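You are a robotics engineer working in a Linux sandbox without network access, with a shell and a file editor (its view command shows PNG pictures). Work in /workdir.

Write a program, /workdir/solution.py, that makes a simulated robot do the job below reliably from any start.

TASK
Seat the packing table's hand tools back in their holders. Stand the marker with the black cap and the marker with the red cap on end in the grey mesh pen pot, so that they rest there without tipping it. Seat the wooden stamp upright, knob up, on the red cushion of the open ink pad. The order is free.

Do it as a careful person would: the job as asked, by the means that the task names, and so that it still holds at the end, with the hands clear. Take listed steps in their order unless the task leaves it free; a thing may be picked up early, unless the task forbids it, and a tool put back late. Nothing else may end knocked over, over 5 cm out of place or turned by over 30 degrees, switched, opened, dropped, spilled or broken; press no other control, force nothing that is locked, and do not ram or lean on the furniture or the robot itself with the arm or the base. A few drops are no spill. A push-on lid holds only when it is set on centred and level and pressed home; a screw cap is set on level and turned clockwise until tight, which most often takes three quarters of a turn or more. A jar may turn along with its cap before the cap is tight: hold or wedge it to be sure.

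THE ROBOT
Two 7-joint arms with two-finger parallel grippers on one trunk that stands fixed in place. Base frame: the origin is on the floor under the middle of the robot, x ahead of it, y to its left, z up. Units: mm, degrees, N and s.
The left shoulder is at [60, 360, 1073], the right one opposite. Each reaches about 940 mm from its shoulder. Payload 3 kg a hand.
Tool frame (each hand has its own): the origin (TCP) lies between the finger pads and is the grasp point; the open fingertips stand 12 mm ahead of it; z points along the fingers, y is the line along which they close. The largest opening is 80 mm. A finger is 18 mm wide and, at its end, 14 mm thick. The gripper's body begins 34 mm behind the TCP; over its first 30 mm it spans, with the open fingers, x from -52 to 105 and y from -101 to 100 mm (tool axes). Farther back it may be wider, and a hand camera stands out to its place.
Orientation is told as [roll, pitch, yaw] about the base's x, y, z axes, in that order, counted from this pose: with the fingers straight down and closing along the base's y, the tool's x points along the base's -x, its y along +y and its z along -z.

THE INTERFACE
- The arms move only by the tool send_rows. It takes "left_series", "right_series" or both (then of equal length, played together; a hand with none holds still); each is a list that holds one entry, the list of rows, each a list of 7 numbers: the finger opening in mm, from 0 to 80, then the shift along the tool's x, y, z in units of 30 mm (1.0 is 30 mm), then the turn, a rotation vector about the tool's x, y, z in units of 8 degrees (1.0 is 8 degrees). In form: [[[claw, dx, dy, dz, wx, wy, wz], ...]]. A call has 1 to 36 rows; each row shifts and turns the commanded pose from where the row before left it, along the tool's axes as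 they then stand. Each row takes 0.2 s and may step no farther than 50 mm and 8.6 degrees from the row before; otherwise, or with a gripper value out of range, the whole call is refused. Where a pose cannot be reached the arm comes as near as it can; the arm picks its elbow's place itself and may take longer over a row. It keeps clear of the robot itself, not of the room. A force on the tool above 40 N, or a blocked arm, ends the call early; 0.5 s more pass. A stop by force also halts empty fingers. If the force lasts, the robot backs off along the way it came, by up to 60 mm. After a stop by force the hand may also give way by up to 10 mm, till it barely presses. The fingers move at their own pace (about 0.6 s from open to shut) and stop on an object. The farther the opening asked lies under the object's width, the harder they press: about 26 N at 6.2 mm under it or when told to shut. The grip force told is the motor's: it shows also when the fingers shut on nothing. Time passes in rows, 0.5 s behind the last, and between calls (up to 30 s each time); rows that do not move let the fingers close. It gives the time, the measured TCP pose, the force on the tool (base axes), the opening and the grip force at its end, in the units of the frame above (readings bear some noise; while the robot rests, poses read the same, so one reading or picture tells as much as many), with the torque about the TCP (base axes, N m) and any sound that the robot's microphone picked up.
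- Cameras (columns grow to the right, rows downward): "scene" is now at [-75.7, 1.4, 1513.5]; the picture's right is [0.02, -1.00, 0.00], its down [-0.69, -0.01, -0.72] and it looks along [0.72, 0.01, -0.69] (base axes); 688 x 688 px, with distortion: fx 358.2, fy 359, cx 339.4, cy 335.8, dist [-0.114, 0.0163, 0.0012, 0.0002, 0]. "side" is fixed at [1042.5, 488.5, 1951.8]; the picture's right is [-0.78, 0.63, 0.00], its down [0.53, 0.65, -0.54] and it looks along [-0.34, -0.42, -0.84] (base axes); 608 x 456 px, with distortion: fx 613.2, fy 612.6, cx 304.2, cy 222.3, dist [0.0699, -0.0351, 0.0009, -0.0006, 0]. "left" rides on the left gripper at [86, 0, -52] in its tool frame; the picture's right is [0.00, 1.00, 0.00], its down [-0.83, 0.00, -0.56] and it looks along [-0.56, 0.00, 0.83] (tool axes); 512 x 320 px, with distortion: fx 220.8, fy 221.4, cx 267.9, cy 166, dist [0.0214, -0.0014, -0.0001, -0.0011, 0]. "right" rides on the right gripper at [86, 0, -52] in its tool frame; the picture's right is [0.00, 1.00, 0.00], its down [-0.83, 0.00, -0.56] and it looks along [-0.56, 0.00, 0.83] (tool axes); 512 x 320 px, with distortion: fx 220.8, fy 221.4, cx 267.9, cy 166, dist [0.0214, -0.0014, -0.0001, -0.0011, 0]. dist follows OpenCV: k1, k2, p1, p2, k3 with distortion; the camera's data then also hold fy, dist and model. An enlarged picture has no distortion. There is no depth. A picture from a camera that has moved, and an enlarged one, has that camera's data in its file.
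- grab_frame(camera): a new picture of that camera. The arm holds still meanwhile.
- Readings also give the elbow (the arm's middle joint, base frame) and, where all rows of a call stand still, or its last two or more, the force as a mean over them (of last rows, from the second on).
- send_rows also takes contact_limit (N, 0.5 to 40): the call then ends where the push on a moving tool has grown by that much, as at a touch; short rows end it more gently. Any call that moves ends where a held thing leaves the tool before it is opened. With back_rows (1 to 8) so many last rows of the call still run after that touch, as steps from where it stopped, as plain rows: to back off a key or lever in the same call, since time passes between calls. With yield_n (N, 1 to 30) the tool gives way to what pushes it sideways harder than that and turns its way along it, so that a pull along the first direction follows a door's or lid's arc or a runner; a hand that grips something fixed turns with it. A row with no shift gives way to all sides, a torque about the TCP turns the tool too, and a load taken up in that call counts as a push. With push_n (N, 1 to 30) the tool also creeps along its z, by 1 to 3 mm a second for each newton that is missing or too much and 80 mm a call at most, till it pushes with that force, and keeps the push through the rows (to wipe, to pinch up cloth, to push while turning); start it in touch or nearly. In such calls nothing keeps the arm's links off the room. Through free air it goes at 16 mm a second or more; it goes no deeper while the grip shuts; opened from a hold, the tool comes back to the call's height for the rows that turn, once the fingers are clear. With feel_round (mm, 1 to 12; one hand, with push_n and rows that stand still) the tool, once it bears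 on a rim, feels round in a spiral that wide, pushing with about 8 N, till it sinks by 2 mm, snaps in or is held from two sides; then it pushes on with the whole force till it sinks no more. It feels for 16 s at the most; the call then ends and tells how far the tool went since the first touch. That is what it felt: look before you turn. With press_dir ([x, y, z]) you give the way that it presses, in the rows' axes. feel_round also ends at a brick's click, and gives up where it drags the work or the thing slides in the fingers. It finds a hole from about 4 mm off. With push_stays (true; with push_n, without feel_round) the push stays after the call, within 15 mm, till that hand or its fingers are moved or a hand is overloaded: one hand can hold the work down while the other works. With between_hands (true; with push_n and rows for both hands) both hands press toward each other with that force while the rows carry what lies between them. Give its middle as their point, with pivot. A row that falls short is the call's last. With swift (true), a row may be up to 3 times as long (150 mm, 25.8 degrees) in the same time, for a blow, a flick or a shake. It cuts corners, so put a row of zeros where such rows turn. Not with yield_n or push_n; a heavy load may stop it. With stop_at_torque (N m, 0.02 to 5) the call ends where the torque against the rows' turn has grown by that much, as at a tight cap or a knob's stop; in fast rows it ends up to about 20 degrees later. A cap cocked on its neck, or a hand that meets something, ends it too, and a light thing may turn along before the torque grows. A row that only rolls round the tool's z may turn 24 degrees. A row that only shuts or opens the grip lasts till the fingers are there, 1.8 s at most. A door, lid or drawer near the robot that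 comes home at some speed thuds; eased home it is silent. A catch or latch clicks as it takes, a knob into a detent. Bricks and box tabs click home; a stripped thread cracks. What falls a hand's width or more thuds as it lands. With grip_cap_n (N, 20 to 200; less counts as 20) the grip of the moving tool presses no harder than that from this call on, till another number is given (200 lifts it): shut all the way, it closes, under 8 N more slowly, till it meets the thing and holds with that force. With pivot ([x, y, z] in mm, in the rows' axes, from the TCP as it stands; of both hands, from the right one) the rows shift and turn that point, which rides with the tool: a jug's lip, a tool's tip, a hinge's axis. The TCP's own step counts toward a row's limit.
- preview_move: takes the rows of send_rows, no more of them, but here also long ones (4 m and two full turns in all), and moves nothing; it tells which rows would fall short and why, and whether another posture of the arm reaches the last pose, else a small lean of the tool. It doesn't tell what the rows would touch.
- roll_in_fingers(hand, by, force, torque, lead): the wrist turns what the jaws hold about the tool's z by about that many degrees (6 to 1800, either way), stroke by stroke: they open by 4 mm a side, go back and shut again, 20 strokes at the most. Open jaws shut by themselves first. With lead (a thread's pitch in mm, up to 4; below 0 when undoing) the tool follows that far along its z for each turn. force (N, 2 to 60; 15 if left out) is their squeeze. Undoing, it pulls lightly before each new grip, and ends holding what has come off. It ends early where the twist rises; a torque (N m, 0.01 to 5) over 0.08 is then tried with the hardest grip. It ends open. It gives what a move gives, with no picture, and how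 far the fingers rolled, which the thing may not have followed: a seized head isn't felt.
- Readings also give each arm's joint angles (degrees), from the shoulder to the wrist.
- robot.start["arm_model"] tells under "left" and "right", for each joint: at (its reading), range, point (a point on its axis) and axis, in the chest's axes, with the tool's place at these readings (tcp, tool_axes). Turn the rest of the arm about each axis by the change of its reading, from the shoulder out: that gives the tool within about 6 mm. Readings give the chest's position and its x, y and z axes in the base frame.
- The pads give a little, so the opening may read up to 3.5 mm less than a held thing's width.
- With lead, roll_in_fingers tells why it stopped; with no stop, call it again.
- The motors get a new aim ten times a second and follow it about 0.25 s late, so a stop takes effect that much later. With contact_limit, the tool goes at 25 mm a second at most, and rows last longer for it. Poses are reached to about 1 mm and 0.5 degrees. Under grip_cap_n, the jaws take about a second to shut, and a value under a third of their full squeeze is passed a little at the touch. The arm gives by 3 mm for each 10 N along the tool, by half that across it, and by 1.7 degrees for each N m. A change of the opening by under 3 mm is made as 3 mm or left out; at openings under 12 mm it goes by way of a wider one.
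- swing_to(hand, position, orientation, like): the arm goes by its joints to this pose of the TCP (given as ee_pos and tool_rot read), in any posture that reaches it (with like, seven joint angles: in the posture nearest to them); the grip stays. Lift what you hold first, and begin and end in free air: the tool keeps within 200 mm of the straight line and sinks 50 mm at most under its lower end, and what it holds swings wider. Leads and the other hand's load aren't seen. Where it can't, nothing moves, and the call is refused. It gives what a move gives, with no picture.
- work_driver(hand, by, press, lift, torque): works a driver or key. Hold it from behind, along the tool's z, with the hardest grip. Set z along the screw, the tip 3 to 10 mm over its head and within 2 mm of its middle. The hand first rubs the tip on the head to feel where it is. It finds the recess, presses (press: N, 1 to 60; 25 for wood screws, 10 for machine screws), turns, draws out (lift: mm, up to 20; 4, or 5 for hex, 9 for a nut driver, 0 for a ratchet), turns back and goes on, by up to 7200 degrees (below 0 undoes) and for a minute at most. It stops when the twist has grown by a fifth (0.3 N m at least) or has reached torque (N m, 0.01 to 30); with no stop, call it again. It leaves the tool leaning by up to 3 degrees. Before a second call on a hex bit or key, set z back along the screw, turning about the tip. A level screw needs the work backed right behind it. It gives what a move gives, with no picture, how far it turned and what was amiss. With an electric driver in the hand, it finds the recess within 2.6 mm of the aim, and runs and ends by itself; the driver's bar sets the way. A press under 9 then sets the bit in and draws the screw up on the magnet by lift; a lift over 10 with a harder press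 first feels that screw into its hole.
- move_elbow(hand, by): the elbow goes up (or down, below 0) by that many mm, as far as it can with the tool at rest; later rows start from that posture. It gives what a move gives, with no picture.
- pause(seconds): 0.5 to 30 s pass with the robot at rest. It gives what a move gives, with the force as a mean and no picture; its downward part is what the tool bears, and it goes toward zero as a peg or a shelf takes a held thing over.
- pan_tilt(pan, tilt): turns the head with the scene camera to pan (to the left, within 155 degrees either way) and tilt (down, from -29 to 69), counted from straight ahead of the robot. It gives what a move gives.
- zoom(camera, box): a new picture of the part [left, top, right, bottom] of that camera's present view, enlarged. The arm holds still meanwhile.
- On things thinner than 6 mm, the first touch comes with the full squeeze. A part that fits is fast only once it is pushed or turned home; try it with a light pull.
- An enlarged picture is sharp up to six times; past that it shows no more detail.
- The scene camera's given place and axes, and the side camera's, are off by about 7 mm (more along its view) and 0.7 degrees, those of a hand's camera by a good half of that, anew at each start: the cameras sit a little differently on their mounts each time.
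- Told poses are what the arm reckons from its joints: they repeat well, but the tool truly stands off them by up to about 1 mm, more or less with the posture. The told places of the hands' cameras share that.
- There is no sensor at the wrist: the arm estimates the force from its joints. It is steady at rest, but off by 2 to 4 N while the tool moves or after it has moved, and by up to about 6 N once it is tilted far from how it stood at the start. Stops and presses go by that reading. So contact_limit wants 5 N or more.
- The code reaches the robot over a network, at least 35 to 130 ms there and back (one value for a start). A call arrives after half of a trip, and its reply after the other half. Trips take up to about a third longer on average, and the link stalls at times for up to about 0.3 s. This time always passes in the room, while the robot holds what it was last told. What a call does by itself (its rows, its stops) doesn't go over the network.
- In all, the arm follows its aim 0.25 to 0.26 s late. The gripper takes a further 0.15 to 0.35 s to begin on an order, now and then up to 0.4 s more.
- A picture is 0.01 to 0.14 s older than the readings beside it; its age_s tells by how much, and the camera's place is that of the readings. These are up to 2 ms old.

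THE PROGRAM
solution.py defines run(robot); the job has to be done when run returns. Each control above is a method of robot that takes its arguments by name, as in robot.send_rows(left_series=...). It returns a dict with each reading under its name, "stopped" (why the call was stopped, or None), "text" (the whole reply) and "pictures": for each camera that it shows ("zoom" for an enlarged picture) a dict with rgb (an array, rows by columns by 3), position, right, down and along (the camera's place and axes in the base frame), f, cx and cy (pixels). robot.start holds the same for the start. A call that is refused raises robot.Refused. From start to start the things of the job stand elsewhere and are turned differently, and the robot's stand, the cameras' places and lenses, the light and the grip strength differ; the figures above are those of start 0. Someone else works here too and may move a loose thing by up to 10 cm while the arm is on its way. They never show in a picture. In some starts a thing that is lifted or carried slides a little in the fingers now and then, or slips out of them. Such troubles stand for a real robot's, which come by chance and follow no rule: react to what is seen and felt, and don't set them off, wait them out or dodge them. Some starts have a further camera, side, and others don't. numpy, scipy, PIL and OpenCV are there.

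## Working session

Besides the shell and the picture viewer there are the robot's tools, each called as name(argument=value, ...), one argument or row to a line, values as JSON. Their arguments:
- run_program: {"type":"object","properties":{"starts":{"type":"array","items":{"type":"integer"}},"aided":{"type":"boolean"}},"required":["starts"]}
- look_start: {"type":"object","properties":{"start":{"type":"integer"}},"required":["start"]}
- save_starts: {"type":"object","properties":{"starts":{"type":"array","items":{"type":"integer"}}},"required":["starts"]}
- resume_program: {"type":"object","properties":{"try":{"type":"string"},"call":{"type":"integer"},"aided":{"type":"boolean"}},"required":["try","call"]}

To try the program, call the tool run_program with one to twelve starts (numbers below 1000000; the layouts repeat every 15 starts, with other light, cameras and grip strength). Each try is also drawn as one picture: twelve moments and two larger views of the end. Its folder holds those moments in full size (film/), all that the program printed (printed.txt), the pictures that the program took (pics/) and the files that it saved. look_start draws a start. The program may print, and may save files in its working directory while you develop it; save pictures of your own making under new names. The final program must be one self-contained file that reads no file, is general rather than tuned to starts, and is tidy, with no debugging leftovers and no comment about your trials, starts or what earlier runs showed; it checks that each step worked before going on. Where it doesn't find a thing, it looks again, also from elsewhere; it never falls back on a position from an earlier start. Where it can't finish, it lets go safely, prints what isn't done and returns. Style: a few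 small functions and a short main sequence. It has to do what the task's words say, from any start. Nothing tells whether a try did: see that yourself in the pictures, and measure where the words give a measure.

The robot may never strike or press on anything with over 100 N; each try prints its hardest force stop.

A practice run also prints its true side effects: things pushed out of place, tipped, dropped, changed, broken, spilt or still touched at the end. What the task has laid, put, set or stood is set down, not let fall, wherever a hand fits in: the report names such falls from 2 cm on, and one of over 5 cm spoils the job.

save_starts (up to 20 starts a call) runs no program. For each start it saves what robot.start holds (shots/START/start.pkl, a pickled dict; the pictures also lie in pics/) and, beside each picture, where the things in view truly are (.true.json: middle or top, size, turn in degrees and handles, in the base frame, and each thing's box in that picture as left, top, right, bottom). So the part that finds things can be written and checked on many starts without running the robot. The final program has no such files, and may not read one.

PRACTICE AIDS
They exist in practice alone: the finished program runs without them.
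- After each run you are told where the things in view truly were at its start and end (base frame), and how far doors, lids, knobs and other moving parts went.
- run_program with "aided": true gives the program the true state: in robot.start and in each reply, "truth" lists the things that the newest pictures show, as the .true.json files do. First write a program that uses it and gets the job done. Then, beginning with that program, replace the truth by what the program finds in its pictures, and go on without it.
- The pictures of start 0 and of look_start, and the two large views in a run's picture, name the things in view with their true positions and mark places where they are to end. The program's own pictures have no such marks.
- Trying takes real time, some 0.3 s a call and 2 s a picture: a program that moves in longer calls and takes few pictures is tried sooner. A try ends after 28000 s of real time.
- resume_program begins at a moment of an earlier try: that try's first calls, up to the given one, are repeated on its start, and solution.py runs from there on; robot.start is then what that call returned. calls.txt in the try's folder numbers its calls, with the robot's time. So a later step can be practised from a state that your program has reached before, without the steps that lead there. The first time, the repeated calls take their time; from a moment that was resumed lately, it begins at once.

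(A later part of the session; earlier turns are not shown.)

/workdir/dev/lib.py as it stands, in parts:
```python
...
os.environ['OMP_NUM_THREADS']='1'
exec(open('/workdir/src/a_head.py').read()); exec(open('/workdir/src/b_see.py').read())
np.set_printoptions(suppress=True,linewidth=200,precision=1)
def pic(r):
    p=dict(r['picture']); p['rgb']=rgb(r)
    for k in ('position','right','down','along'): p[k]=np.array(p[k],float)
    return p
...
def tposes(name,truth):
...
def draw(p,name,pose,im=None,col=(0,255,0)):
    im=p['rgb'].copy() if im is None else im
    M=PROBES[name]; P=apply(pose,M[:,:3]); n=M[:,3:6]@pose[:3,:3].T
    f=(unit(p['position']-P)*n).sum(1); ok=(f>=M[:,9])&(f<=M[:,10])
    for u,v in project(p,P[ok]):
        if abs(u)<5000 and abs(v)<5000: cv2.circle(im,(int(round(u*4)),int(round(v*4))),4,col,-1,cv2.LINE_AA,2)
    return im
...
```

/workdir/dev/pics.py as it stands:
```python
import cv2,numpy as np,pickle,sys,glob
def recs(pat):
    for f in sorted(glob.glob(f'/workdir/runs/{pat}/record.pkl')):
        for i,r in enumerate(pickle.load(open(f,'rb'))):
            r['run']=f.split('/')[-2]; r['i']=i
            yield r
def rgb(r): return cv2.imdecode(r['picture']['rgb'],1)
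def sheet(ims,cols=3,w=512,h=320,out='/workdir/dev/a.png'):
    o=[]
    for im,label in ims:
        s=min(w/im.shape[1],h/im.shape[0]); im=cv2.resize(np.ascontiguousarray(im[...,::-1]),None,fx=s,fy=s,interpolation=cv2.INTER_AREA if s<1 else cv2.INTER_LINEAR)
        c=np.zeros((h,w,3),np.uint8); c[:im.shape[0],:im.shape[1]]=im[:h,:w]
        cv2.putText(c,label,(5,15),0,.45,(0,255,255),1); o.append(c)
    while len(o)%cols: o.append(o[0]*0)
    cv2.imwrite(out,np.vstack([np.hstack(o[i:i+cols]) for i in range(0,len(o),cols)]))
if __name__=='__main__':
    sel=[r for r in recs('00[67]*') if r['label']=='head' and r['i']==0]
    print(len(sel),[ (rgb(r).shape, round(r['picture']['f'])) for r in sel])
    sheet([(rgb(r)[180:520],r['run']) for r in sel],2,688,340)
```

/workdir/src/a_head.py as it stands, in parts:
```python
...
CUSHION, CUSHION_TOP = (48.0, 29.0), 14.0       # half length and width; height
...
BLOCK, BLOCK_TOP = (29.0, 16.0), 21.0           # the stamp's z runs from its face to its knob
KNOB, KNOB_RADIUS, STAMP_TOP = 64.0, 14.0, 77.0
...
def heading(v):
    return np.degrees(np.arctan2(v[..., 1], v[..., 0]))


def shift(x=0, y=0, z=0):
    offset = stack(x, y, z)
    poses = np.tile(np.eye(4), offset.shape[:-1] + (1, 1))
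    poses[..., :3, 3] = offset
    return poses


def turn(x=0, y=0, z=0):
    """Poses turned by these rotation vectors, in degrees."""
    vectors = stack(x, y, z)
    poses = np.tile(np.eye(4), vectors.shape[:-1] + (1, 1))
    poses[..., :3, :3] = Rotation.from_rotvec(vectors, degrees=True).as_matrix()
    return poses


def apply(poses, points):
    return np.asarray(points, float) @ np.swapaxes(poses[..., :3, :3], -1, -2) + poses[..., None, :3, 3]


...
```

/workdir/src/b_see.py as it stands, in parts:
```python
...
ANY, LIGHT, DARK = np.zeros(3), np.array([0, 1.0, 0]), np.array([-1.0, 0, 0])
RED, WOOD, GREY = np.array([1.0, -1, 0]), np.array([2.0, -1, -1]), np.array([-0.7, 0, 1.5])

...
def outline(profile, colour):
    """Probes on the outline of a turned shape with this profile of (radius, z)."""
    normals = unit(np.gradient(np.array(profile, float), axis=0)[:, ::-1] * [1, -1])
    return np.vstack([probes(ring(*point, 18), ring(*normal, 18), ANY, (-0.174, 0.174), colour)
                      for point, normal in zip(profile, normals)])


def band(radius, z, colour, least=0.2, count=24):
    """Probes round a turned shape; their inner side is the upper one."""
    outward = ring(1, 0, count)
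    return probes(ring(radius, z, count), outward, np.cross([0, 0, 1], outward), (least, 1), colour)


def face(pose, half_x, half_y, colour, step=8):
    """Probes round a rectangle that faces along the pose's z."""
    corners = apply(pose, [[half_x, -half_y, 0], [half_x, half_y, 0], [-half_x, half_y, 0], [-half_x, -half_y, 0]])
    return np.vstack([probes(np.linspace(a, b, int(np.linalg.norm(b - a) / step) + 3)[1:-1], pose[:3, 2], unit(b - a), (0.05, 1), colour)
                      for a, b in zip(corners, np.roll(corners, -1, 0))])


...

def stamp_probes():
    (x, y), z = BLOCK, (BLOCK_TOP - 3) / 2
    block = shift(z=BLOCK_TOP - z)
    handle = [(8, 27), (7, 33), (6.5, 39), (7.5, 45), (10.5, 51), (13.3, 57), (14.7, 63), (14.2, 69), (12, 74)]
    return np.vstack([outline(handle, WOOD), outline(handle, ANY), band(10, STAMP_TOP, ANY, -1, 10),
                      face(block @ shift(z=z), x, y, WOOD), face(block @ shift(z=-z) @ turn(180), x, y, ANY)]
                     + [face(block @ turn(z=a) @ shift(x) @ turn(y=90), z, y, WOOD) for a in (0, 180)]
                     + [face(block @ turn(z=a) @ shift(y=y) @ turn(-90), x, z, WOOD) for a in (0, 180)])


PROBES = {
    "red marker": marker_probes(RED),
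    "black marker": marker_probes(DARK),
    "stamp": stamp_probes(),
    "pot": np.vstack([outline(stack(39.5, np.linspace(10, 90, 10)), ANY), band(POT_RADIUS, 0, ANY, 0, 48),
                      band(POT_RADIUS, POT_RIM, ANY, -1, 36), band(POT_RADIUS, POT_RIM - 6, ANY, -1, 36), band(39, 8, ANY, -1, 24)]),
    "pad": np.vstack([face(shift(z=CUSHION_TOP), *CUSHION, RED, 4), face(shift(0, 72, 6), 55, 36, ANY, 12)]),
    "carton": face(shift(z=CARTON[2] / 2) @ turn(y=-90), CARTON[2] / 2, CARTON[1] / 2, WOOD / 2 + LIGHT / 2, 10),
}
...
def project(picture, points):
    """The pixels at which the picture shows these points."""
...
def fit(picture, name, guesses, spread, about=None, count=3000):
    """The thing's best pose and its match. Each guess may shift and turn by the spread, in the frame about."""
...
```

View /workdir/dev/a.png

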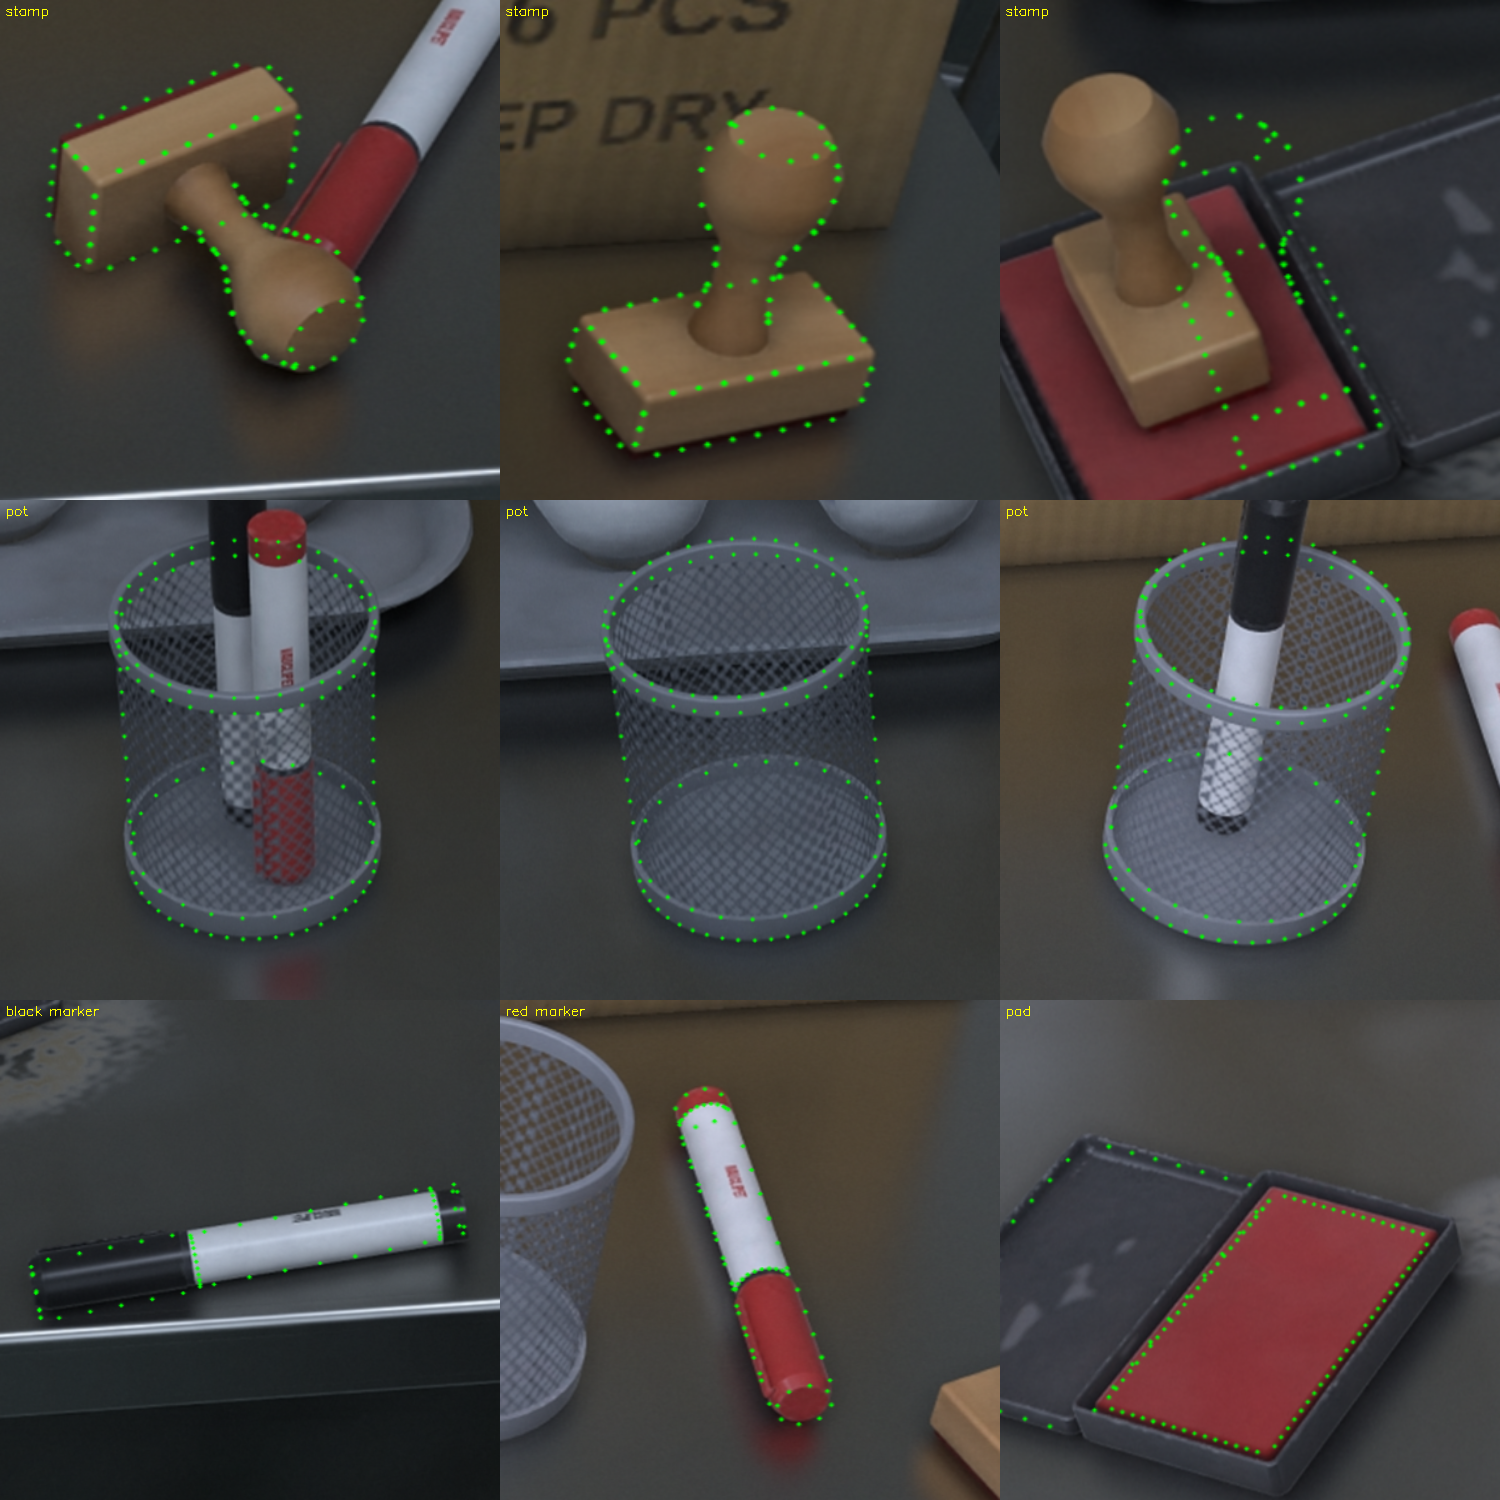

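```bash
cd /workdir && python3 - <<'EOF'
s=open('src/b_see.py').read()
s=s.replace('''RED, WOOD, GREY = np.array([1.0, -1, 0]), np.array([2.0, -1, -1]), np.array([-0.7, 0, 1.5])''','''RED, BROWN = np.array([1.0, -1, 0]), np.array([1.0, 1, -1.8])''')
a=s.index('def stamp_probes'); b=s.index('PROBES = {')
s=s[:a]+'''def stamp_probes(colour):
    (x, y), z = BLOCK, (BLOCK_TOP - 4) / 2
    block = shift(z=BLOCK_TOP - z)
    handle = [(8, 27), (7, 33), (6.5, 39), (7.5, 45), (10.5, 51), (13.3, 57), (14.7, 63), (14.2, 69), (12, 74)]
    return np.vstack([outline(handle, colour), band(10, STAMP_TOP, ANY, -1, 7), face(block @ shift(z=z), x, y, colour, 14)]
                     + [face(block @ turn(z=a) @ shift(x) @ turn(y=90), z, y, colour, 14) for a in (0, 180)]
                     + [face(block @ turn(z=a) @ shift(y=y) @ turn(-90), x, z, colour, 14) for a in (0, 180)])


'''+s[b:]
s=s.replace('"stamp": stamp_probes(),','"stamp": np.vstack([stamp_probes(BROWN), stamp_probes(ANY)]),').replace('WOOD / 2 + LIGHT / 2','BROWN')
s=s.replace('*CUSHION, RED, 4)','*np.add(CUSHION, 1.5), RED, 4)')
open('src/b_see.py','w').write(s)
EOF
cat > dev/t2.py <<'EOF'
from lib import *
from multiprocessing import Pool
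label,kind=sys.argv[1:3]
R=[r for r in recs(sys.argv[3] if len(sys.argv)>3 else '00[67]*') if r['label'] in label.split(',') and kind in r['name']]
# thin repeats
seen=set(); S=[]
for r in R:
    k=(r['run'],r['name'],r['label'],tuple(np.round(r['tool'][:3,3]/8)))
    if k not in seen: seen.add(k); S.append(r)
def one(r):
    rng=np.random.default_rng(r['i']); p=pic(r); n=r['name']
    G=tposes(n,r['truth'])
    if not G: return None
    G=sorted(G,key=lambda g:np.linalg.norm(g[:3,3]-r['tool'][:3,3]))
    G=[g for g in G if np.linalg.norm(g[:3,3]-G[0][:3,3])<1 or n=='stamp']
    res=[]
    for g in G:
        if r['label'] in('held','down'):
            T=r['tool']; guess=T@shift(*rng.uniform(-1,1,3)*[5,0,5])@turn(y=rng.uniform(-10,10))@np.linalg.inv(T)@g
            pose,s=fit(p,n,guess,(14,6,14,6,30,6),T); s0=0
        else:
            guess=shift(*rng.uniform(-10,10,2))@g
            sp=(20,20,6,0,0,0 if n=='pot' else 12)
            pose,s=fit(p,n,guess,sp)
            a=rng.uniform(0,6.3); s0=fit(p,n,shift(55*np.cos(a),55*np.sin(a))@g,sp)[1]
        res.append((s,s0,pose,g))
    s,s0,pose,g=max(res,key=lambda a:a[0])
    e=(pose[:3,3]-g[:3,3]); et=e@r['tool'][:3,:3]
    ang=np.degrees(np.arccos(min(1,pose[:3,2]@g[:3,2]))); yaw=heading((np.linalg.inv(g)@pose)[:3,0]) if 'marker' not in n else 0
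    return f"{r['run'][4:]} {r['i']:3d} {r['label']:7s} {n[:5]} {r['camera'][0]} d={np.linalg.norm(g[:3,3]-p['position']):3.0f} s={s:.2f} false={s0:.2f} e={e} tool={et} a={ang:.1f} yaw={yaw:.0f}",draw(p,n,pose),s,np.linalg.norm(e),ang
with Pool(2) as P: out=[o for o in P.map(one,S) if o]
for o in out: print(o[0])
out.sort(key=lambda o:o[2]-o[3]/40-o[4]/40)
sheet([(o[1],o[0][:50]) for o in out[:12]])
EOF
cd dev && export OMP_NUM_THREADS=1 && time python3 t2.py pick marker
```

```text
start0  15 pick    red m r d=177 s=0.62 false=0.14 e=[-1.  -1.3 -0. ] tool=[-0.7  1.5  0. ] a=0.5 yaw=0
start0  16 pick    red m r d=110 s=0.56 false=0.12 e=[-2.5 -0.3 -0.7] tool=[-2.4  1.   0.7] a=0.5 yaw=0
start0  26 pick    red m r d=211 s=0.70 false=0.10 e=[-1.4 -0.3  2.2] tool=[ 0.6  1.2 -2.3] a=0.3 yaw=0
start0  27 pick    red m r d=133 s=0.74 false=0.11 e=[-1.1  0.1  2.1] tool=[ 0.5  0.8 -2.2] a=0.0 yaw=0
start0  41 pick    black r d=210 s=0.72 false=0.06 e=[ 0.9 -3.7  1.8] tool=[-2.1 -0.1 -3.7] a=0.4 yaw=0
start0  42 pick    black r d=135 s=0.73 false=0.18 e=[ 1.  -2.9  3.4] tool=[-0.5  0.2 -4.5] a=0.2 yaw=0
start1  43 pick    red m l d=217 s=0.76 false=0.18 e=[-2.8  1.4  0.1] tool=[-2.1  0.  -2.2] a=0.4 yaw=0
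start1  44 pick    red m l d=169 s=0.60 false=0.34 e=[-0.8  0.7 -5.7] tool=[-4.8 -0.2  3.3] a=0.4 yaw=0
start1  52 pick    red m l d=215 s=0.78 false=0.23 e=[-2.4  1.6  1.6] tool=[-0.9 -0.4 -3.1] a=0.3 yaw=0
start1  53 pick    red m l d=139 s=0.79 false=0.15 e=[-1.3  1.2 -1.4] tool=[-2.2 -0.6 -0.2] a=0.0 yaw=0
start2  37 pick    black r d=196 s=0.65 false=0.04 e=[ 1.5  1.  -1.4] tool=[-0.4 -1.8  1.4] a=0.2 yaw=0
start2  38 pick    black r d=137 s=0.35 false=0.03 e=[ 1.7  1.9 -2.4] tool=[-1.4 -2.5  2.1] a=0.5 yaw=0
start2  45 pick    black r d=215 s=0.70 false=0.14 e=[1.3 2.2 2.3] tool=[ 0.9 -2.3 -2.4] a=0.4 yaw=0
start2  46 pick    black r d=143 s=0.66 false=0.18 e=[0.5 1.2 1.2] tool=[ 0.3 -1.2 -1.3] a=0.5 yaw=0
start2  59 pick    red m r d=218 s=0.77 false=0.07 e=[-2.3  0.8  3.7] tool=[ 0.9  0.6 -4.3] a=0.2 yaw=0
start2  60 pick    red m r d=141 s=0.78 false=0.13 e=[-2.2 -0.2  2.8] tool=[ 0.8  1.4 -3.2] a=0.4 yaw=0
start3  30 pick    black l d=194 s=0.68 false=0.25 e=[-2.4  4.8  0.5] tool=[ 0.9  5.3 -0.2] a=0.4 yaw=0
start3  31 pick    black l d=162 s=0.46 false=0.13 e=[-2.7  5.1  1.4] tool=[ 1.4  5.6 -0.9] a=0.4 yaw=0
start3  39 pick    black l d=171 s=0.52 false=0.23 e=[-0.2  6.5 -5.7] tool=[-1.7  6.2  5.7] a=0.6 yaw=0
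start3  40 pick    black l d= 97 s=0.54 false=0.18 e=[ 2.4  6.3 -6. ] tool=[-4.1  5.3  6. ] a=0.5 yaw=0
start3  52 pick    black l d=207 s=0.68 false=0.19 e=[ 0.4 -4.   5.2] tool=[ 2.3  3.9 -4.7] a=1.4 yaw=0
start3  53 pick    black l d=134 s=0.68 false=0.21 e=[ 0.5 -3.9  2.7] tool=[ 1.   3.9 -2.5] a=1.1 yaw=0
start3  67 pick    red m r d=216 s=0.69 false=0.25 e=[ 0.1 -0.4  0.5] tool=[ 0.1  0.2 -0.6] a=0.5 yaw=0
start3  68 pick    red m r d=142 s=0.71 false=0.34 e=[ 0.3  0.6 -1.9] tool=[-0.9  0.2  1.8] a=0.2 yaw=0
start4  30 pick    black l d=213 s=0.69 false=0.21 e=[-1.5 -4.8  6. ] tool=[ 0.   0.2 -7.8] a=1.5 yaw=0
start4  31 pick    black l d=137 s=0.68 false=0.27 e=[-0.6 -3.9  4.7] tool=[ 0.   0.7 -6.1] a=1.4 yaw=0
start4  45 pick    red m r d=214 s=0.65 false=0.21 e=[ 3.5  1.5 -6. ] tool=[-1.7 -1.4  6.8] a=0.5 yaw=0
start4  46 pick    red m r d=175 s=0.58 false=0.22 e=[ 3.1  1.1 -6. ] tool=[-2.  -0.9  6.4] a=0.8 yaw=0
start4 100 pick    red m r d=139 s=0.54 false=0.14 e=[ 2.3  0.2 -6. ] tool=[-2.6 -0.1  5.9] a=0.2 yaw=0
start5  30 pick    black l d=186 s=0.67 false=0.21 e=[-0.5  1.1 -0.8] tool=[0.7 1.  0.8] a=0.4 yaw=0
start5  31 pick    black l d=125 s=0.69 false=0.12 e=[-0.4  0.2 -3.9] tool=[0.4 0.2 3.9] a=0.1 yaw=0
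start5  43 pick    black r d=217 s=0.71 false=0.18 e=[-0.1 -4.3  4.8] tool=[ 3.8  4.2 -3. ] a=0.0 yaw=0
start5  44 pick    black r d=141 s=0.71 false=0.09 e=[-0.2 -2.8  3.1] tool=[ 2.3  2.8 -2.1] a=0.8 yaw=0
start6  30 pick    black r d=215 s=0.64 false=0.30 e=[-4.   4.7 -4.4] tool=[-0.1  6.1  4.4] a=0.1 yaw=0
start6  39 pick    black r d=163 s=0.63 false=0.34 e=[-3.6  4.3 -3.8] tool=[-0.1  5.6  3.8] a=0.6 yaw=0
start6  51 pick    black r d=218 s=0.70 false=0.20 e=[ 2.8  0.  -2.5] tool=[0.2 0.5 3.7] a=0.9 yaw=0
start6  52 pick    black r d=142 s=0.73 false=0.14 e=[ 2.9 -0.6 -3.8] tool=[-0.8  1.1  4.6] a=0.9 yaw=0
start6  66 pick    red m r d=216 s=0.68 false=0.20 e=[ 2.9  0.5 -1.1] tool=[1.3 0.6 2.8] a=0.5 yaw=0
start6  75 pick    red m r d=143 s=0.71 false=0.10 e=[ 2.5 -0.1 -2.7] tool=[-0.3  1.1  3.5] a=0.3 yaw=0
start6  84 pick    red m r d=146 s=0.71 false=0.15 e=[ 2.7  0.4 -2.6] tool=[0.  0.6 3.7] a=0.2 yaw=0
start6  92 pick    red m r d=214 s=0.68 false=0.20 e=[ 2.9  0.2 -0.3] tool=[1.7 0.9 2.2] a=0.5 yaw=0
start6 110 pick    red m r d=216 s=0.67 false=0.23 e=[2.6 0.6 0.9] tool=[2.4 0.4 1.2] a=0.7 yaw=0
start7  30 pick    black r d=217 s=0.64 false=0.26 e=[-2.2  2.1  6. ] tool=[ 3.5 -2.8 -4.9] a=0.9 yaw=0
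start7  31 pick    black r d=141 s=0.68 false=0.13 e=[-1.2  2.   5.3] tool=[ 3.6 -2.4 -3.8] a=1.2 yaw=0
start7  45 pick    red m r d=216 s=0.66 false=0.11 e=[-1.3  3.5  6. ] tool=[ 4.7 -3.6 -3.8] a=0.5 yaw=0
start7  46 pick    red m r d=173 s=0.69 false=0.20 e=[-1.3  4.3  6. ] tool=[ 5.  -4.4 -3.6] a=0.3 yaw=0
start8  43 pick    black l d=199 s=0.73 false=0.06 e=[ 1.   2.8 -0. ] tool=[2.6 1.4 0. ] a=0.5 yaw=0
start8  44 pick    black l d=143 s=0.71 false=0.22 e=[ 1.5  2.4 -1.4] tool=[2.1 1.8 1.4] a=0.1 yaw=0
start8  56 pick    black r d=217 s=0.74 false=0.20 e=[-5.7 -1.  -1.3] tool=[-4.5  3.  -2.6] a=0.5 yaw=0
start8  71 pick    red m r d=217 s=0.67 false=0.17 e=[-3.7  0.4 -1.7] tool=[-3.7  1.  -1.3] a=0.4 yaw=0
start8  72 pick    red m r d=142 s=0.71 false=0.11 e=[-3.8  1.1 -2.4] tool=[-4.5  0.3 -1. ] a=0.1 yaw=0
real	0m21.049s
user	0m37.300s
sys	0m0.895s
```

```bash
cd /workdir/dev && export OMP_NUM_THREADS=1 && python3 t2.py held marker | cut -c1-120; cp a.png b.png; python3 t2.py pick,held stamp | cut -c1-130
```

```text
start0  17 held    red m r d= 82 s=0.53 false=0.00 e=[-6.2 -2.  -6.8] tool=[-5.5  3.5  6.8] a=11.1 yaw=0
start0  18 held    red m r d= 83 s=0.51 false=0.00 e=[ 0.2 -2.  -0. ] tool=[1.6 1.3 0. ] a=6.5 yaw=0
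start0  28 held    red m r d=100 s=0.65 false=0.00 e=[-0.3 -0.9 -0.1] tool=[0.2 0.8 0.4] a=5.6 yaw=0
start0  29 held    red m r d=101 s=0.63 false=0.00 e=[ 0.2 -1.9  1.4] tool=[-0.  -0.2 -2.4] a=3.5 yaw=0
start0  31 held    red m r d=101 s=0.60 false=0.00 e=[ 0.7 -2.8  2.2] tool=[-0.2 -0.7 -3.6] a=1.7 yaw=0
start0  43 held    black r d=104 s=0.70 false=0.00 e=[ 0.8 -3.1  1.5] tool=[-1.8 -0.  -3.1] a=12.1 yaw=0
start0  44 held    black r d=109 s=0.61 false=0.00 e=[-5.6  3.1  3.4] tool=[ 0.9 -0.2 -7.2] a=10.5 yaw=0
start0  46 held    black r d=108 s=0.76 false=0.00 e=[-1.8 -2.1  0.5] tool=[ 1.2  2.1 -1.4] a=2.2 yaw=0
start1  54 held    red m l d=107 s=0.79 false=0.00 e=[-1.9  0.8 -6.4] tool=[-6.   0.1  3.1] a=4.5 yaw=0
start1  55 held    red m l d=108 s=0.74 false=0.00 e=[ 4.8 -3.1 -3.1] tool=[-4.4 -0.3  4.7] a=6.0 yaw=0
start1  57 held    red m l d=109 s=0.68 false=0.00 e=[ 4.  -2.4 -0.7] tool=[-2.8 -0.1  3.8] a=3.7 yaw=0
start2  47 held    black r d=108 s=0.67 false=0.00 e=[1.4 0.8 0.3] tool=[ 0.4 -1.6 -0.1] a=3.3 yaw=0
start2  48 held    black r d=107 s=0.58 false=0.00 e=[2.1 0.3 0.5] tool=[-1.4 -1.6 -0.1] a=2.0 yaw=0
start2  50 held    black r d=107 s=0.59 false=0.00 e=[2.3 0.9 1.6] tool=[-2.5 -1.5  0.3] a=1.4 yaw=0
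start3  41 held    black l d= 67 s=0.29 false=0.00 e=[-5.5  4.8 35. ] tool=[  3.9   6.2 -35. ] a=30.3 yaw=0
start3  42 held    black l d= 67 s=0.47 false=0.00 e=[-17.8  -9.9 -17.7] tool=[-19.9   4.1  17.8] a=9.6 yaw=0
start3  54 held    black l d=104 s=0.68 false=0.00 e=[ 0.6 -4.6 -0.7] tool=[-1.   4.6  0.1] a=3.7 yaw=0
start3  55 held    black l d=105 s=0.60 false=0.00 e=[4.8 2.6 1.6] tool=[ 2.9  4.  -2.9] a=2.5 yaw=0
start3  57 held    black l d=106 s=0.61 false=0.00 e=[ 4.1 -2.3  0.2] tool=[-0.8  4.5  0.8] a=5.3 yaw=0
start3  69 held    red m r d=108 s=0.71 false=0.00 e=[ 0.5  0.7 -7.5] tool=[-4.8  0.4  5.8] a=6.4 yaw=0
start3  70 held    red m r d=108 s=0.75 false=0.00 e=[ 5.1 -1.  -4.3] tool=[-3.6  0.4  5.7] a=5.5 yaw=0
start3  72 held    red m r d=108 s=0.74 false=0.00 e=[ 3.4 -0.8 -1. ] tool=[-1.8  0.1  3.2] a=2.2 yaw=0
start4  32 held    black l d=103 s=0.74 false=0.00 e=[-0.5 -3.6  0.6] tool=[-2.3  0.7 -2.8] a=6.4 yaw=0
start4  33 held    black l d=103 s=0.75 false=0.00 e=[1.6 0.3 3.2] tool=[-2.   1.4 -2.7] a=5.3 yaw=0
start4  35 held    black l d=103 s=0.71 false=0.00 e=[-0.7  2.2  1.9] tool=[-0.2  1.1 -2.8] a=3.0 yaw=0
start4 101 held    red m r d=105 s=0.69 false=0.00 e=[  3.2   1.  -10.8] tool=[-5.4 -0.9  9.9] a=2.3 yaw=0
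start4 102 held    red m r d=105 s=0.55 false=0.00 e=[ 5.2  1.9 -3.3] tool=[-3.8 -2.3  4.7] a=10.4 yaw=0
start4 104 held    red m r d=105 s=0.61 false=0.00 e=[ 9.8  7.9 -1.8] tool=[-7.6 -1.4 10.1] a=1.6 yaw=0
start5  32 held    black l d=103 s=0.52 false=0.00 e=[ 0.4 -0.  -6.8] tool=[-0.4  0.   6.8] a=12.4 yaw=0
start5  33 held    black l d=103 s=0.50 false=0.00 e=[ 0.3 -0.7 -3.7] tool=[-0.4 -0.6  3.7] a=3.1 yaw=0
start5  45 held    black r d=107 s=0.76 false=0.00 e=[ 0.3 -3.8 -3.2] tool=[-1.6  3.7  2.9] a=4.7 yaw=0
start5  46 held    black r d=108 s=0.41 false=0.00 e=[-15.5  12.3  -5.6] tool=[-17.    2.2  11.4] a=27.7 yaw=0
start5  48 held    black r d=108 s=0.66 false=0.00 e=[-4.2 -1.4 -0.6] tool=[-1.   3.9  1.8] a=3.2 yaw=0
start6  40 held    black r d=146 s=0.42 false=0.00 e=[  5.5  -9.5 -33.2] tool=[  2.  -10.9  33.2] a=21.1 yaw=0
start6  41 held    black r d=148 s=0.44 false=0.00 e=[  5.4  -9.8 -27.1] tool=[ -3.5 -10.7  27.1] a=27.5 yaw=0
start6  53 held    black r d=108 s=0.67 false=0.00 e=[ 1.7  0.2 -4.4] tool=[-1.9  0.1  4.3] a=1.9 yaw=0
start6  54 held    black r d=108 s=0.59 false=0.00 e=[-2.   4.4 -3.5] tool=[-0.6  4.5  3.9] a=2.5 yaw=0
start6  56 held    black r d=107 s=0.59 false=0.00 e=[ 1.1  6.2 -2. ] tool=[-2.2  3.5  5.1] a=3.7 yaw=0
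start7  32 held    black r d=108 s=0.73 false=0.00 e=[-0.7  1.2  0.3] tool=[ 0.2 -1.4 -0.2] a=5.7 yaw=0
start7  33 held    black r d=108 s=0.63 false=0.00 e=[ 4.7  1.  -1.9] tool=[-3.2 -2.6  3.1] a=9.4 yaw=0
start7  35 held    black r d=108 s=0.53 false=0.00 e=[ 9.   4.1 -1.2] tool=[-5.7 -3.5  7.4] a=14.4 yaw=0
start8  45 held    black l d=125 s=0.31 false=0.00 e=[  0.5  -6.9 -19.4] tool=[-6.9 -0.3 19.4] a=29.8 yaw=0
start8  46 held    black l d=125 s=0.31 false=0.00 e=[  5.6  -2.6 -19.1] tool=[-6.1 -0.3 19.1] a=28.3 yaw=0
start8  58 held    black r d=108 s=0.80 false=0.00 e=[-5.  -2.1 -5.8] tool=[-6.8  3.8  1.3] a=4.5 yaw=0
start8  59 held    black r d=109 s=0.57 false=0.00 e=[-0.8 10.1 -0.8] tool=[-8.8  3.3  3.7] a=6.9 yaw=0
start8  61 held    black r d=108 s=0.46 false=0.00 e=[ 5.4 29.5  9.4] tool=[-27.9   2.5  14.4] a=25.1 yaw=0
start8  73 held    red m r d=108 s=0.70 false=0.00 e=[-3.8  1.4 -1.1] tool=[-3.7  0.  -2. ] a=3.9 yaw=0
start8  74 held    red m r d=108 s=0.67 false=0.00 e=[2.5 0.3 3.4] tool=[-3.4 -0.3 -2.5] a=1.6 yaw=0
start8  76 held    red m r d=108 s=0.61 false=0.00 e=[ 1.1 -0.2  4.7] tool=[-4.1 -0.4 -2.5] a=1.0 yaw=0
start0  56 pick    stamp r d=185 s=0.18 false=0.13 e=[ 3.3 -1.  -1.8] tool=[-1.3 -1.   3.5] a=0.0 yaw=11
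start0  57 pick    stamp r d=128 s=0.35 false=0.09 e=[ 0.2 -0.6  0.8] tool=[-0.7 -0.6 -0.4] a=0.0 yaw=2
start0  58 held    stamp r d=108 s=0.42 false=0.00 e=[ 6.4 -2.8  0.5] tool=[-5.  -2.8  3.9] a=6.5 yaw=-2
start1  15 pick    stamp r d=203 s=0.35 false=0.07 e=[ 1.1  0.2 -4.2] tool=[1.2 0.2 4.2] a=0.0 yaw=-1
start1  16 pick    stamp r d=143 s=0.43 false=0.14 e=[ 0.3  1.9 -3.5] tool=[1.5 1.9 3.2] a=0.0 yaw=1
start1  17 held    stamp r d=119 s=0.39 false=0.00 e=[ 0.5  0.3 -2.8] tool=[0.9 0.3 2.7] a=3.9 yaw=-5
start1  18 held    stamp r d=128 s=0.61 false=0.00 e=[-13.5  -0.3   1.1] tool=[13.   0.9 -3.9] a=20.0 yaw=3
start1  19 held    stamp r d=119 s=0.54 false=0.00 e=[ 0.3  0.  -3.1] tool=[ 1.3 -0.   2.8] a=2.3 yaw=-2
start1  28 pick    stamp l d=222 s=0.43 false=0.05 e=[ 2.6 -0.7 -3.9] tool=[-0.9 -2.   4.3] a=0.0 yaw=2
start1  29 pick    stamp l d=160 s=0.52 false=0.11 e=[ 2.3 -0.3 -2.9] tool=[-1.  -1.5  3.3] a=0.0 yaw=-0
start1  31 held    stamp l d=136 s=0.46 false=0.00 e=[-2.9 -3.7 -3.2] tool=[ 5.  -1.   2.7] a=11.8 yaw=3
start1  33 held    stamp l d=132 s=0.52 false=0.00 e=[ 1.1 -0.4 -4.7] tool=[ 0.6 -1.   4.7] a=0.5 yaw=1
start2  15 pick    stamp r d=241 s=0.39 false=0.14 e=[-0.5  2.5 -6. ] tool=[-2.1 -1.4  6. ] a=0.0 yaw=-1
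start2  16 pick    stamp r d=175 s=0.41 false=0.14 e=[-4.8  4.6 -4.9] tool=[-6.7  0.2  4.9] a=0.0 yaw=10
start2  17 held    stamp r d=145 s=0.55 false=0.00 e=[-2.8  4.6 -5.1] tool=[-5.2 -1.3  5.1] a=1.7 yaw=1
start2  18 held    stamp r d=144 s=0.55 false=0.00 e=[-4.7  1.6 -4.4] tool=[-4.2 -2.5  4.4] a=4.1 yaw=-3
start2  28 pick    stamp l d=223 s=0.46 false=0.08 e=[ 0.2 -3.  -6. ] tool=[-0.1 -2.5  6.2] a=0.0 yaw=-2
start2  29 pick    stamp l d=159 s=0.45 false=0.09 e=[ 0.  -1.9 -6. ] tool=[ 0.6 -1.6  6. ] a=0.0 yaw=-0
start3  15 pick    stamp r d=184 s=0.15 false=0.05 e=[ 3.8  0.2 -4.4] tool=[ 0.2 -0.8  5.8] a=0.0 yaw=0
start3  16 pick    stamp r d=128 s=0.33 false=0.18 e=[ 5.6  0.7 -4.9] tool=[-0.9 -0.8  7.3] a=0.0 yaw=-1
start3  17 held    stamp r d=109 s=0.31 false=0.00 e=[ 7.9  1.4 -3.6] tool=[-3.5 -0.6  8.1] a=2.9 yaw=-1
start3  18 held    stamp r d=124 s=0.47 false=0.00 e=[-11.9   1.9  -2.3] tool=[12.2  0.3 -1.3] a=21.6 yaw=0
start3  20 held    stamp r d=111 s=0.52 false=0.00 e=[ 3.5  0.6 -4.1] tool=[0.3 1.2 5.3] a=1.3 yaw=3
start4  15 pick    stamp l d=201 s=0.32 false=0.08 e=[-2.4  2.8  2.4] tool=[ 2.   0.3 -3.9] a=0.0 yaw=1
start4  16 pick    stamp l d=141 s=0.49 false=0.10 e=[-2.1  0.5  1.9] tool=[ 0.7 -1.1 -2.6] a=0.0 yaw=1
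start4  17 held    stamp l d=119 s=0.45 false=0.00 e=[-3.   3.1  2.1] tool=[ 2.6  0.1 -3.9] a=3.3 yaw=1
start4  18 held    stamp l d=129 s=0.42 false=0.00 e=[-8.  14.   7.3] tool=[ 14.1  -2.5 -10.3] a=19.9 yaw=-2
start4  20 held    stamp l d=119 s=0.41 false=0.00 e=[-1.1  2.6  3.1] tool=[ 0.9 -0.1 -4.1] a=0.7 yaw=0
start5  15 pick    stamp r d=202 s=0.38 false=0.08 e=[-2.   0.2 -2.7] tool=[1.6 2.  2.1] a=0.0 yaw=5
start5  16 pick    stamp r d=143 s=0.54 false=0.16 e=[-2.3  2.2 -2.9] tool=[0.1 2.8 3.3] a=0.0 yaw=2
start5  17 held    stamp r d=120 s=0.55 false=0.00 e=[-2.2  1.5 -1.8] tool=[0.1 2.5 2. ] a=1.9 yaw=-1
start5  18 held    stamp r d=128 s=0.48 false=0.00 e=[-10.9  -4.4  -0.2] tool=[11.3  2.3 -2.3] a=18.2 yaw=2
start5  20 held    stamp r d=120 s=0.52 false=0.00 e=[-2.8  1.7 -2.5] tool=[2.5 2.9 1.5] a=1.2 yaw=4
start6  15 pick    stamp r d=203 s=0.27 false=0.10 e=[ 4.8  4.1 -6. ] tool=[-1.1  4.1  7.6] a=0.0 yaw=-7
start6  16 pick    stamp r d=143 s=0.35 false=0.15 e=[ 3.4  3.1 -5.9] tool=[0.  3.1 6.8] a=0.0 yaw=-8
start6  17 held    stamp r d=120 s=0.43 false=0.00 e=[ 4.9  3.1 -4.8] tool=[-1.9  3.1  6.6] a=2.2 yaw=-7
start6  18 held    stamp r d=130 s=0.53 false=0.00 e=[-9.1  1.3 -5.7] tool=[8.1 5.9 4.1] a=15.4 yaw=2
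start6  20 held    stamp r d=120 s=0.49 false=0.00 e=[ 1.   5.1 -5.9] tool=[-0.   3.8  6.9] a=4.5 yaw=-8
start7  15 pick    stamp r d=184 s=0.21 false=0.08 e=[ 1.7 -4.4 -2.6] tool=[ 3.1 -4.3  0.6] a=0.0 yaw=-1
start7  16 pick    stamp r d=127 s=0.55 false=0.29 e=[ 1.9 -4.2 -2. ] tool=[ 2.5 -4.4  0.4] a=0.0 yaw=-1
start7  17 held    stamp r d=108 s=0.40 false=0.00 e=[ 1.4 -5.7 -1.1] tool=[ 3.  -5.  -1.2] a=1.0 yaw=-1
start7  18 held    stamp r d=122 s=0.45 false=0.00 e=[ -9.6 -16.5   7. ] tool=[ 16.2  -2.  -12.2] a=20.9 yaw=3
start7  20 held    stamp r d=109 s=0.45 false=0.00 e=[ 3.9 -2.6 -3. ] tool=[ 1.9 -4.6  2.4] a=3.0 yaw=0
start8  15 pick    stamp r d=203 s=0.37 false=0.06 e=[2.3 0.4 2.7] tool=[-3.3  0.4 -1.2] a=0.0 yaw=1
start8  16 pick    stamp r d=143 s=0.45 false=0.15 e=[3.9 1.1 1. ] tool=[-3.9  1.1  1. ] a=0.0 yaw=-2
start8  17 held    stamp r d=121 s=0.42 false=0.00 e=[-15.5  -1.9   7.4] tool=[  9.7  -2.  -14.2] a=25.7 yaw=5
start8  18 held    stamp r d=130 s=0.61 false=0.00 e=[-7.7  2.1  0.9] tool=[ 7.5  0.6 -2.5] a=21.2 yaw=-0
start8  19 held    stamp r d=121 s=0.55 false=0.00 e=[5.1 0.4 2.5] tool=[-5.5  1.4  0.3] a=1.7 yaw=0
start8  28 pick    stamp l d=223 s=0.44 false=0.11 e=[ 2.3  1.4 -1.7] tool=[0.5 2.7 1.6] a=0.0 yaw=2
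start8  29 pick    stamp l d=158 s=0.49 false=0.16 e=[ 3.9  0.9 -5.1] tool=[0.2 3.8 5.3] a=0.0 yaw=-0
start8  30 held    stamp l d=132 s=0.50 false=0.00 e=[ 2.5  3.4 -3.5] tool=[2.5 3.9 2.9] a=8.5 yaw=1
start8  31 held    stamp l d=137 s=0.42 false=0.00 e=[ 4.5 -1.7 -9.7] tool=[2.2 4.6 9.5] a=8.5 yaw=-5
start8  33 held    stamp l d=133 s=0.49 false=0.00 e=[ 1.4 -4.9 -5.6] tool=[-1.6  4.   6.3] a=2.1 yaw=-4
```

View /workdir/dev/a.png

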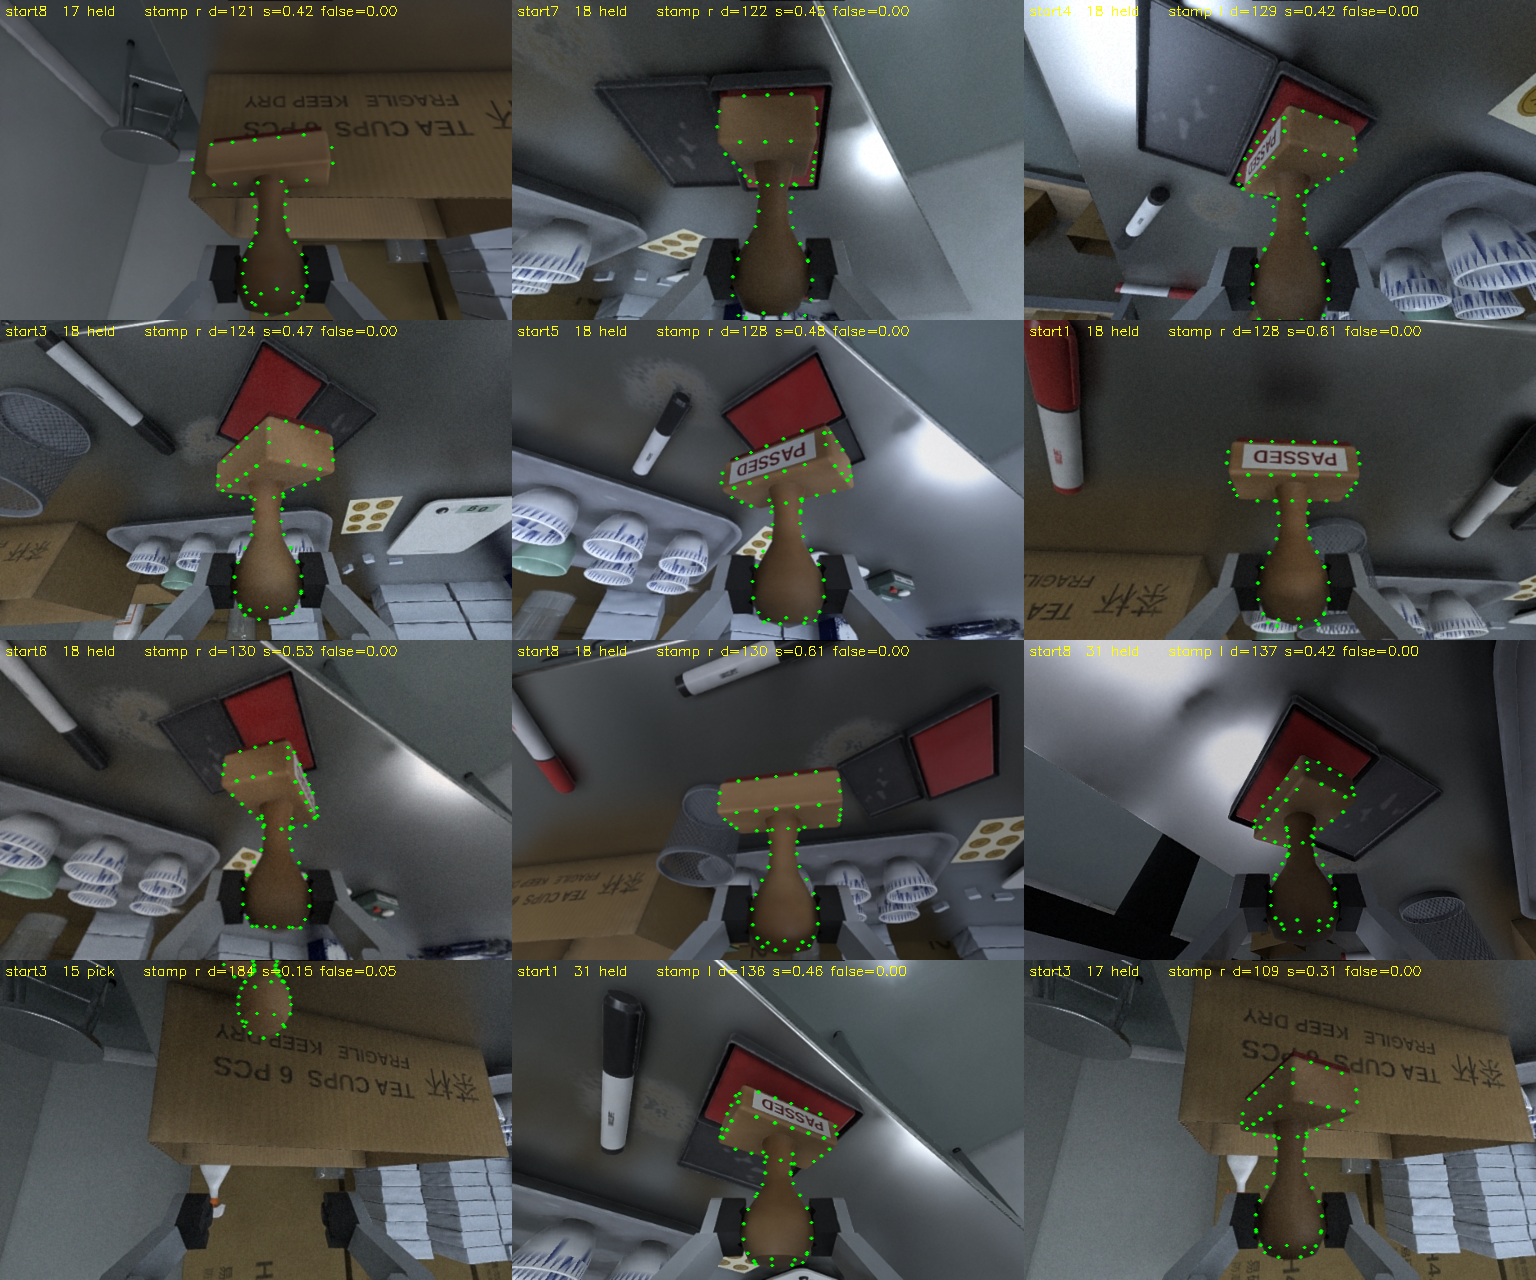

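```bash
cd /workdir/dev && cat > t3.py <<'EOF'
from lib import *
R=[r for r in recs('00[67]*') if r['label']=='fingers']
ims=[]
for r in R[:8]:
    p=pic(r); im=(255*(p['rgb']/255)**.6).astype('uint8'); im=cv2.resize(im,None,fx=1.5,fy=1.5,interpolation=cv2.INTER_CUBIC)
    for s in (1,-1):
        for x,y,z in itertools.product((-9,9),(40,50),(12,-9)):
            u,v=project(p,apply(r['tool'],[[x,s*y,z]]))[0]*1.5; cv2.circle(im,(int(u),int(v)),2,(0,255,0),-1)
    ims.append((im[150:],r['run']+r['camera']))
print(p['f'],p['cx'],p['cy'],r['width'])
sheet(ims,2,768,330)
EOF
python3 t3.py
```

```text
357.1 252.1 55.4 80.0
```

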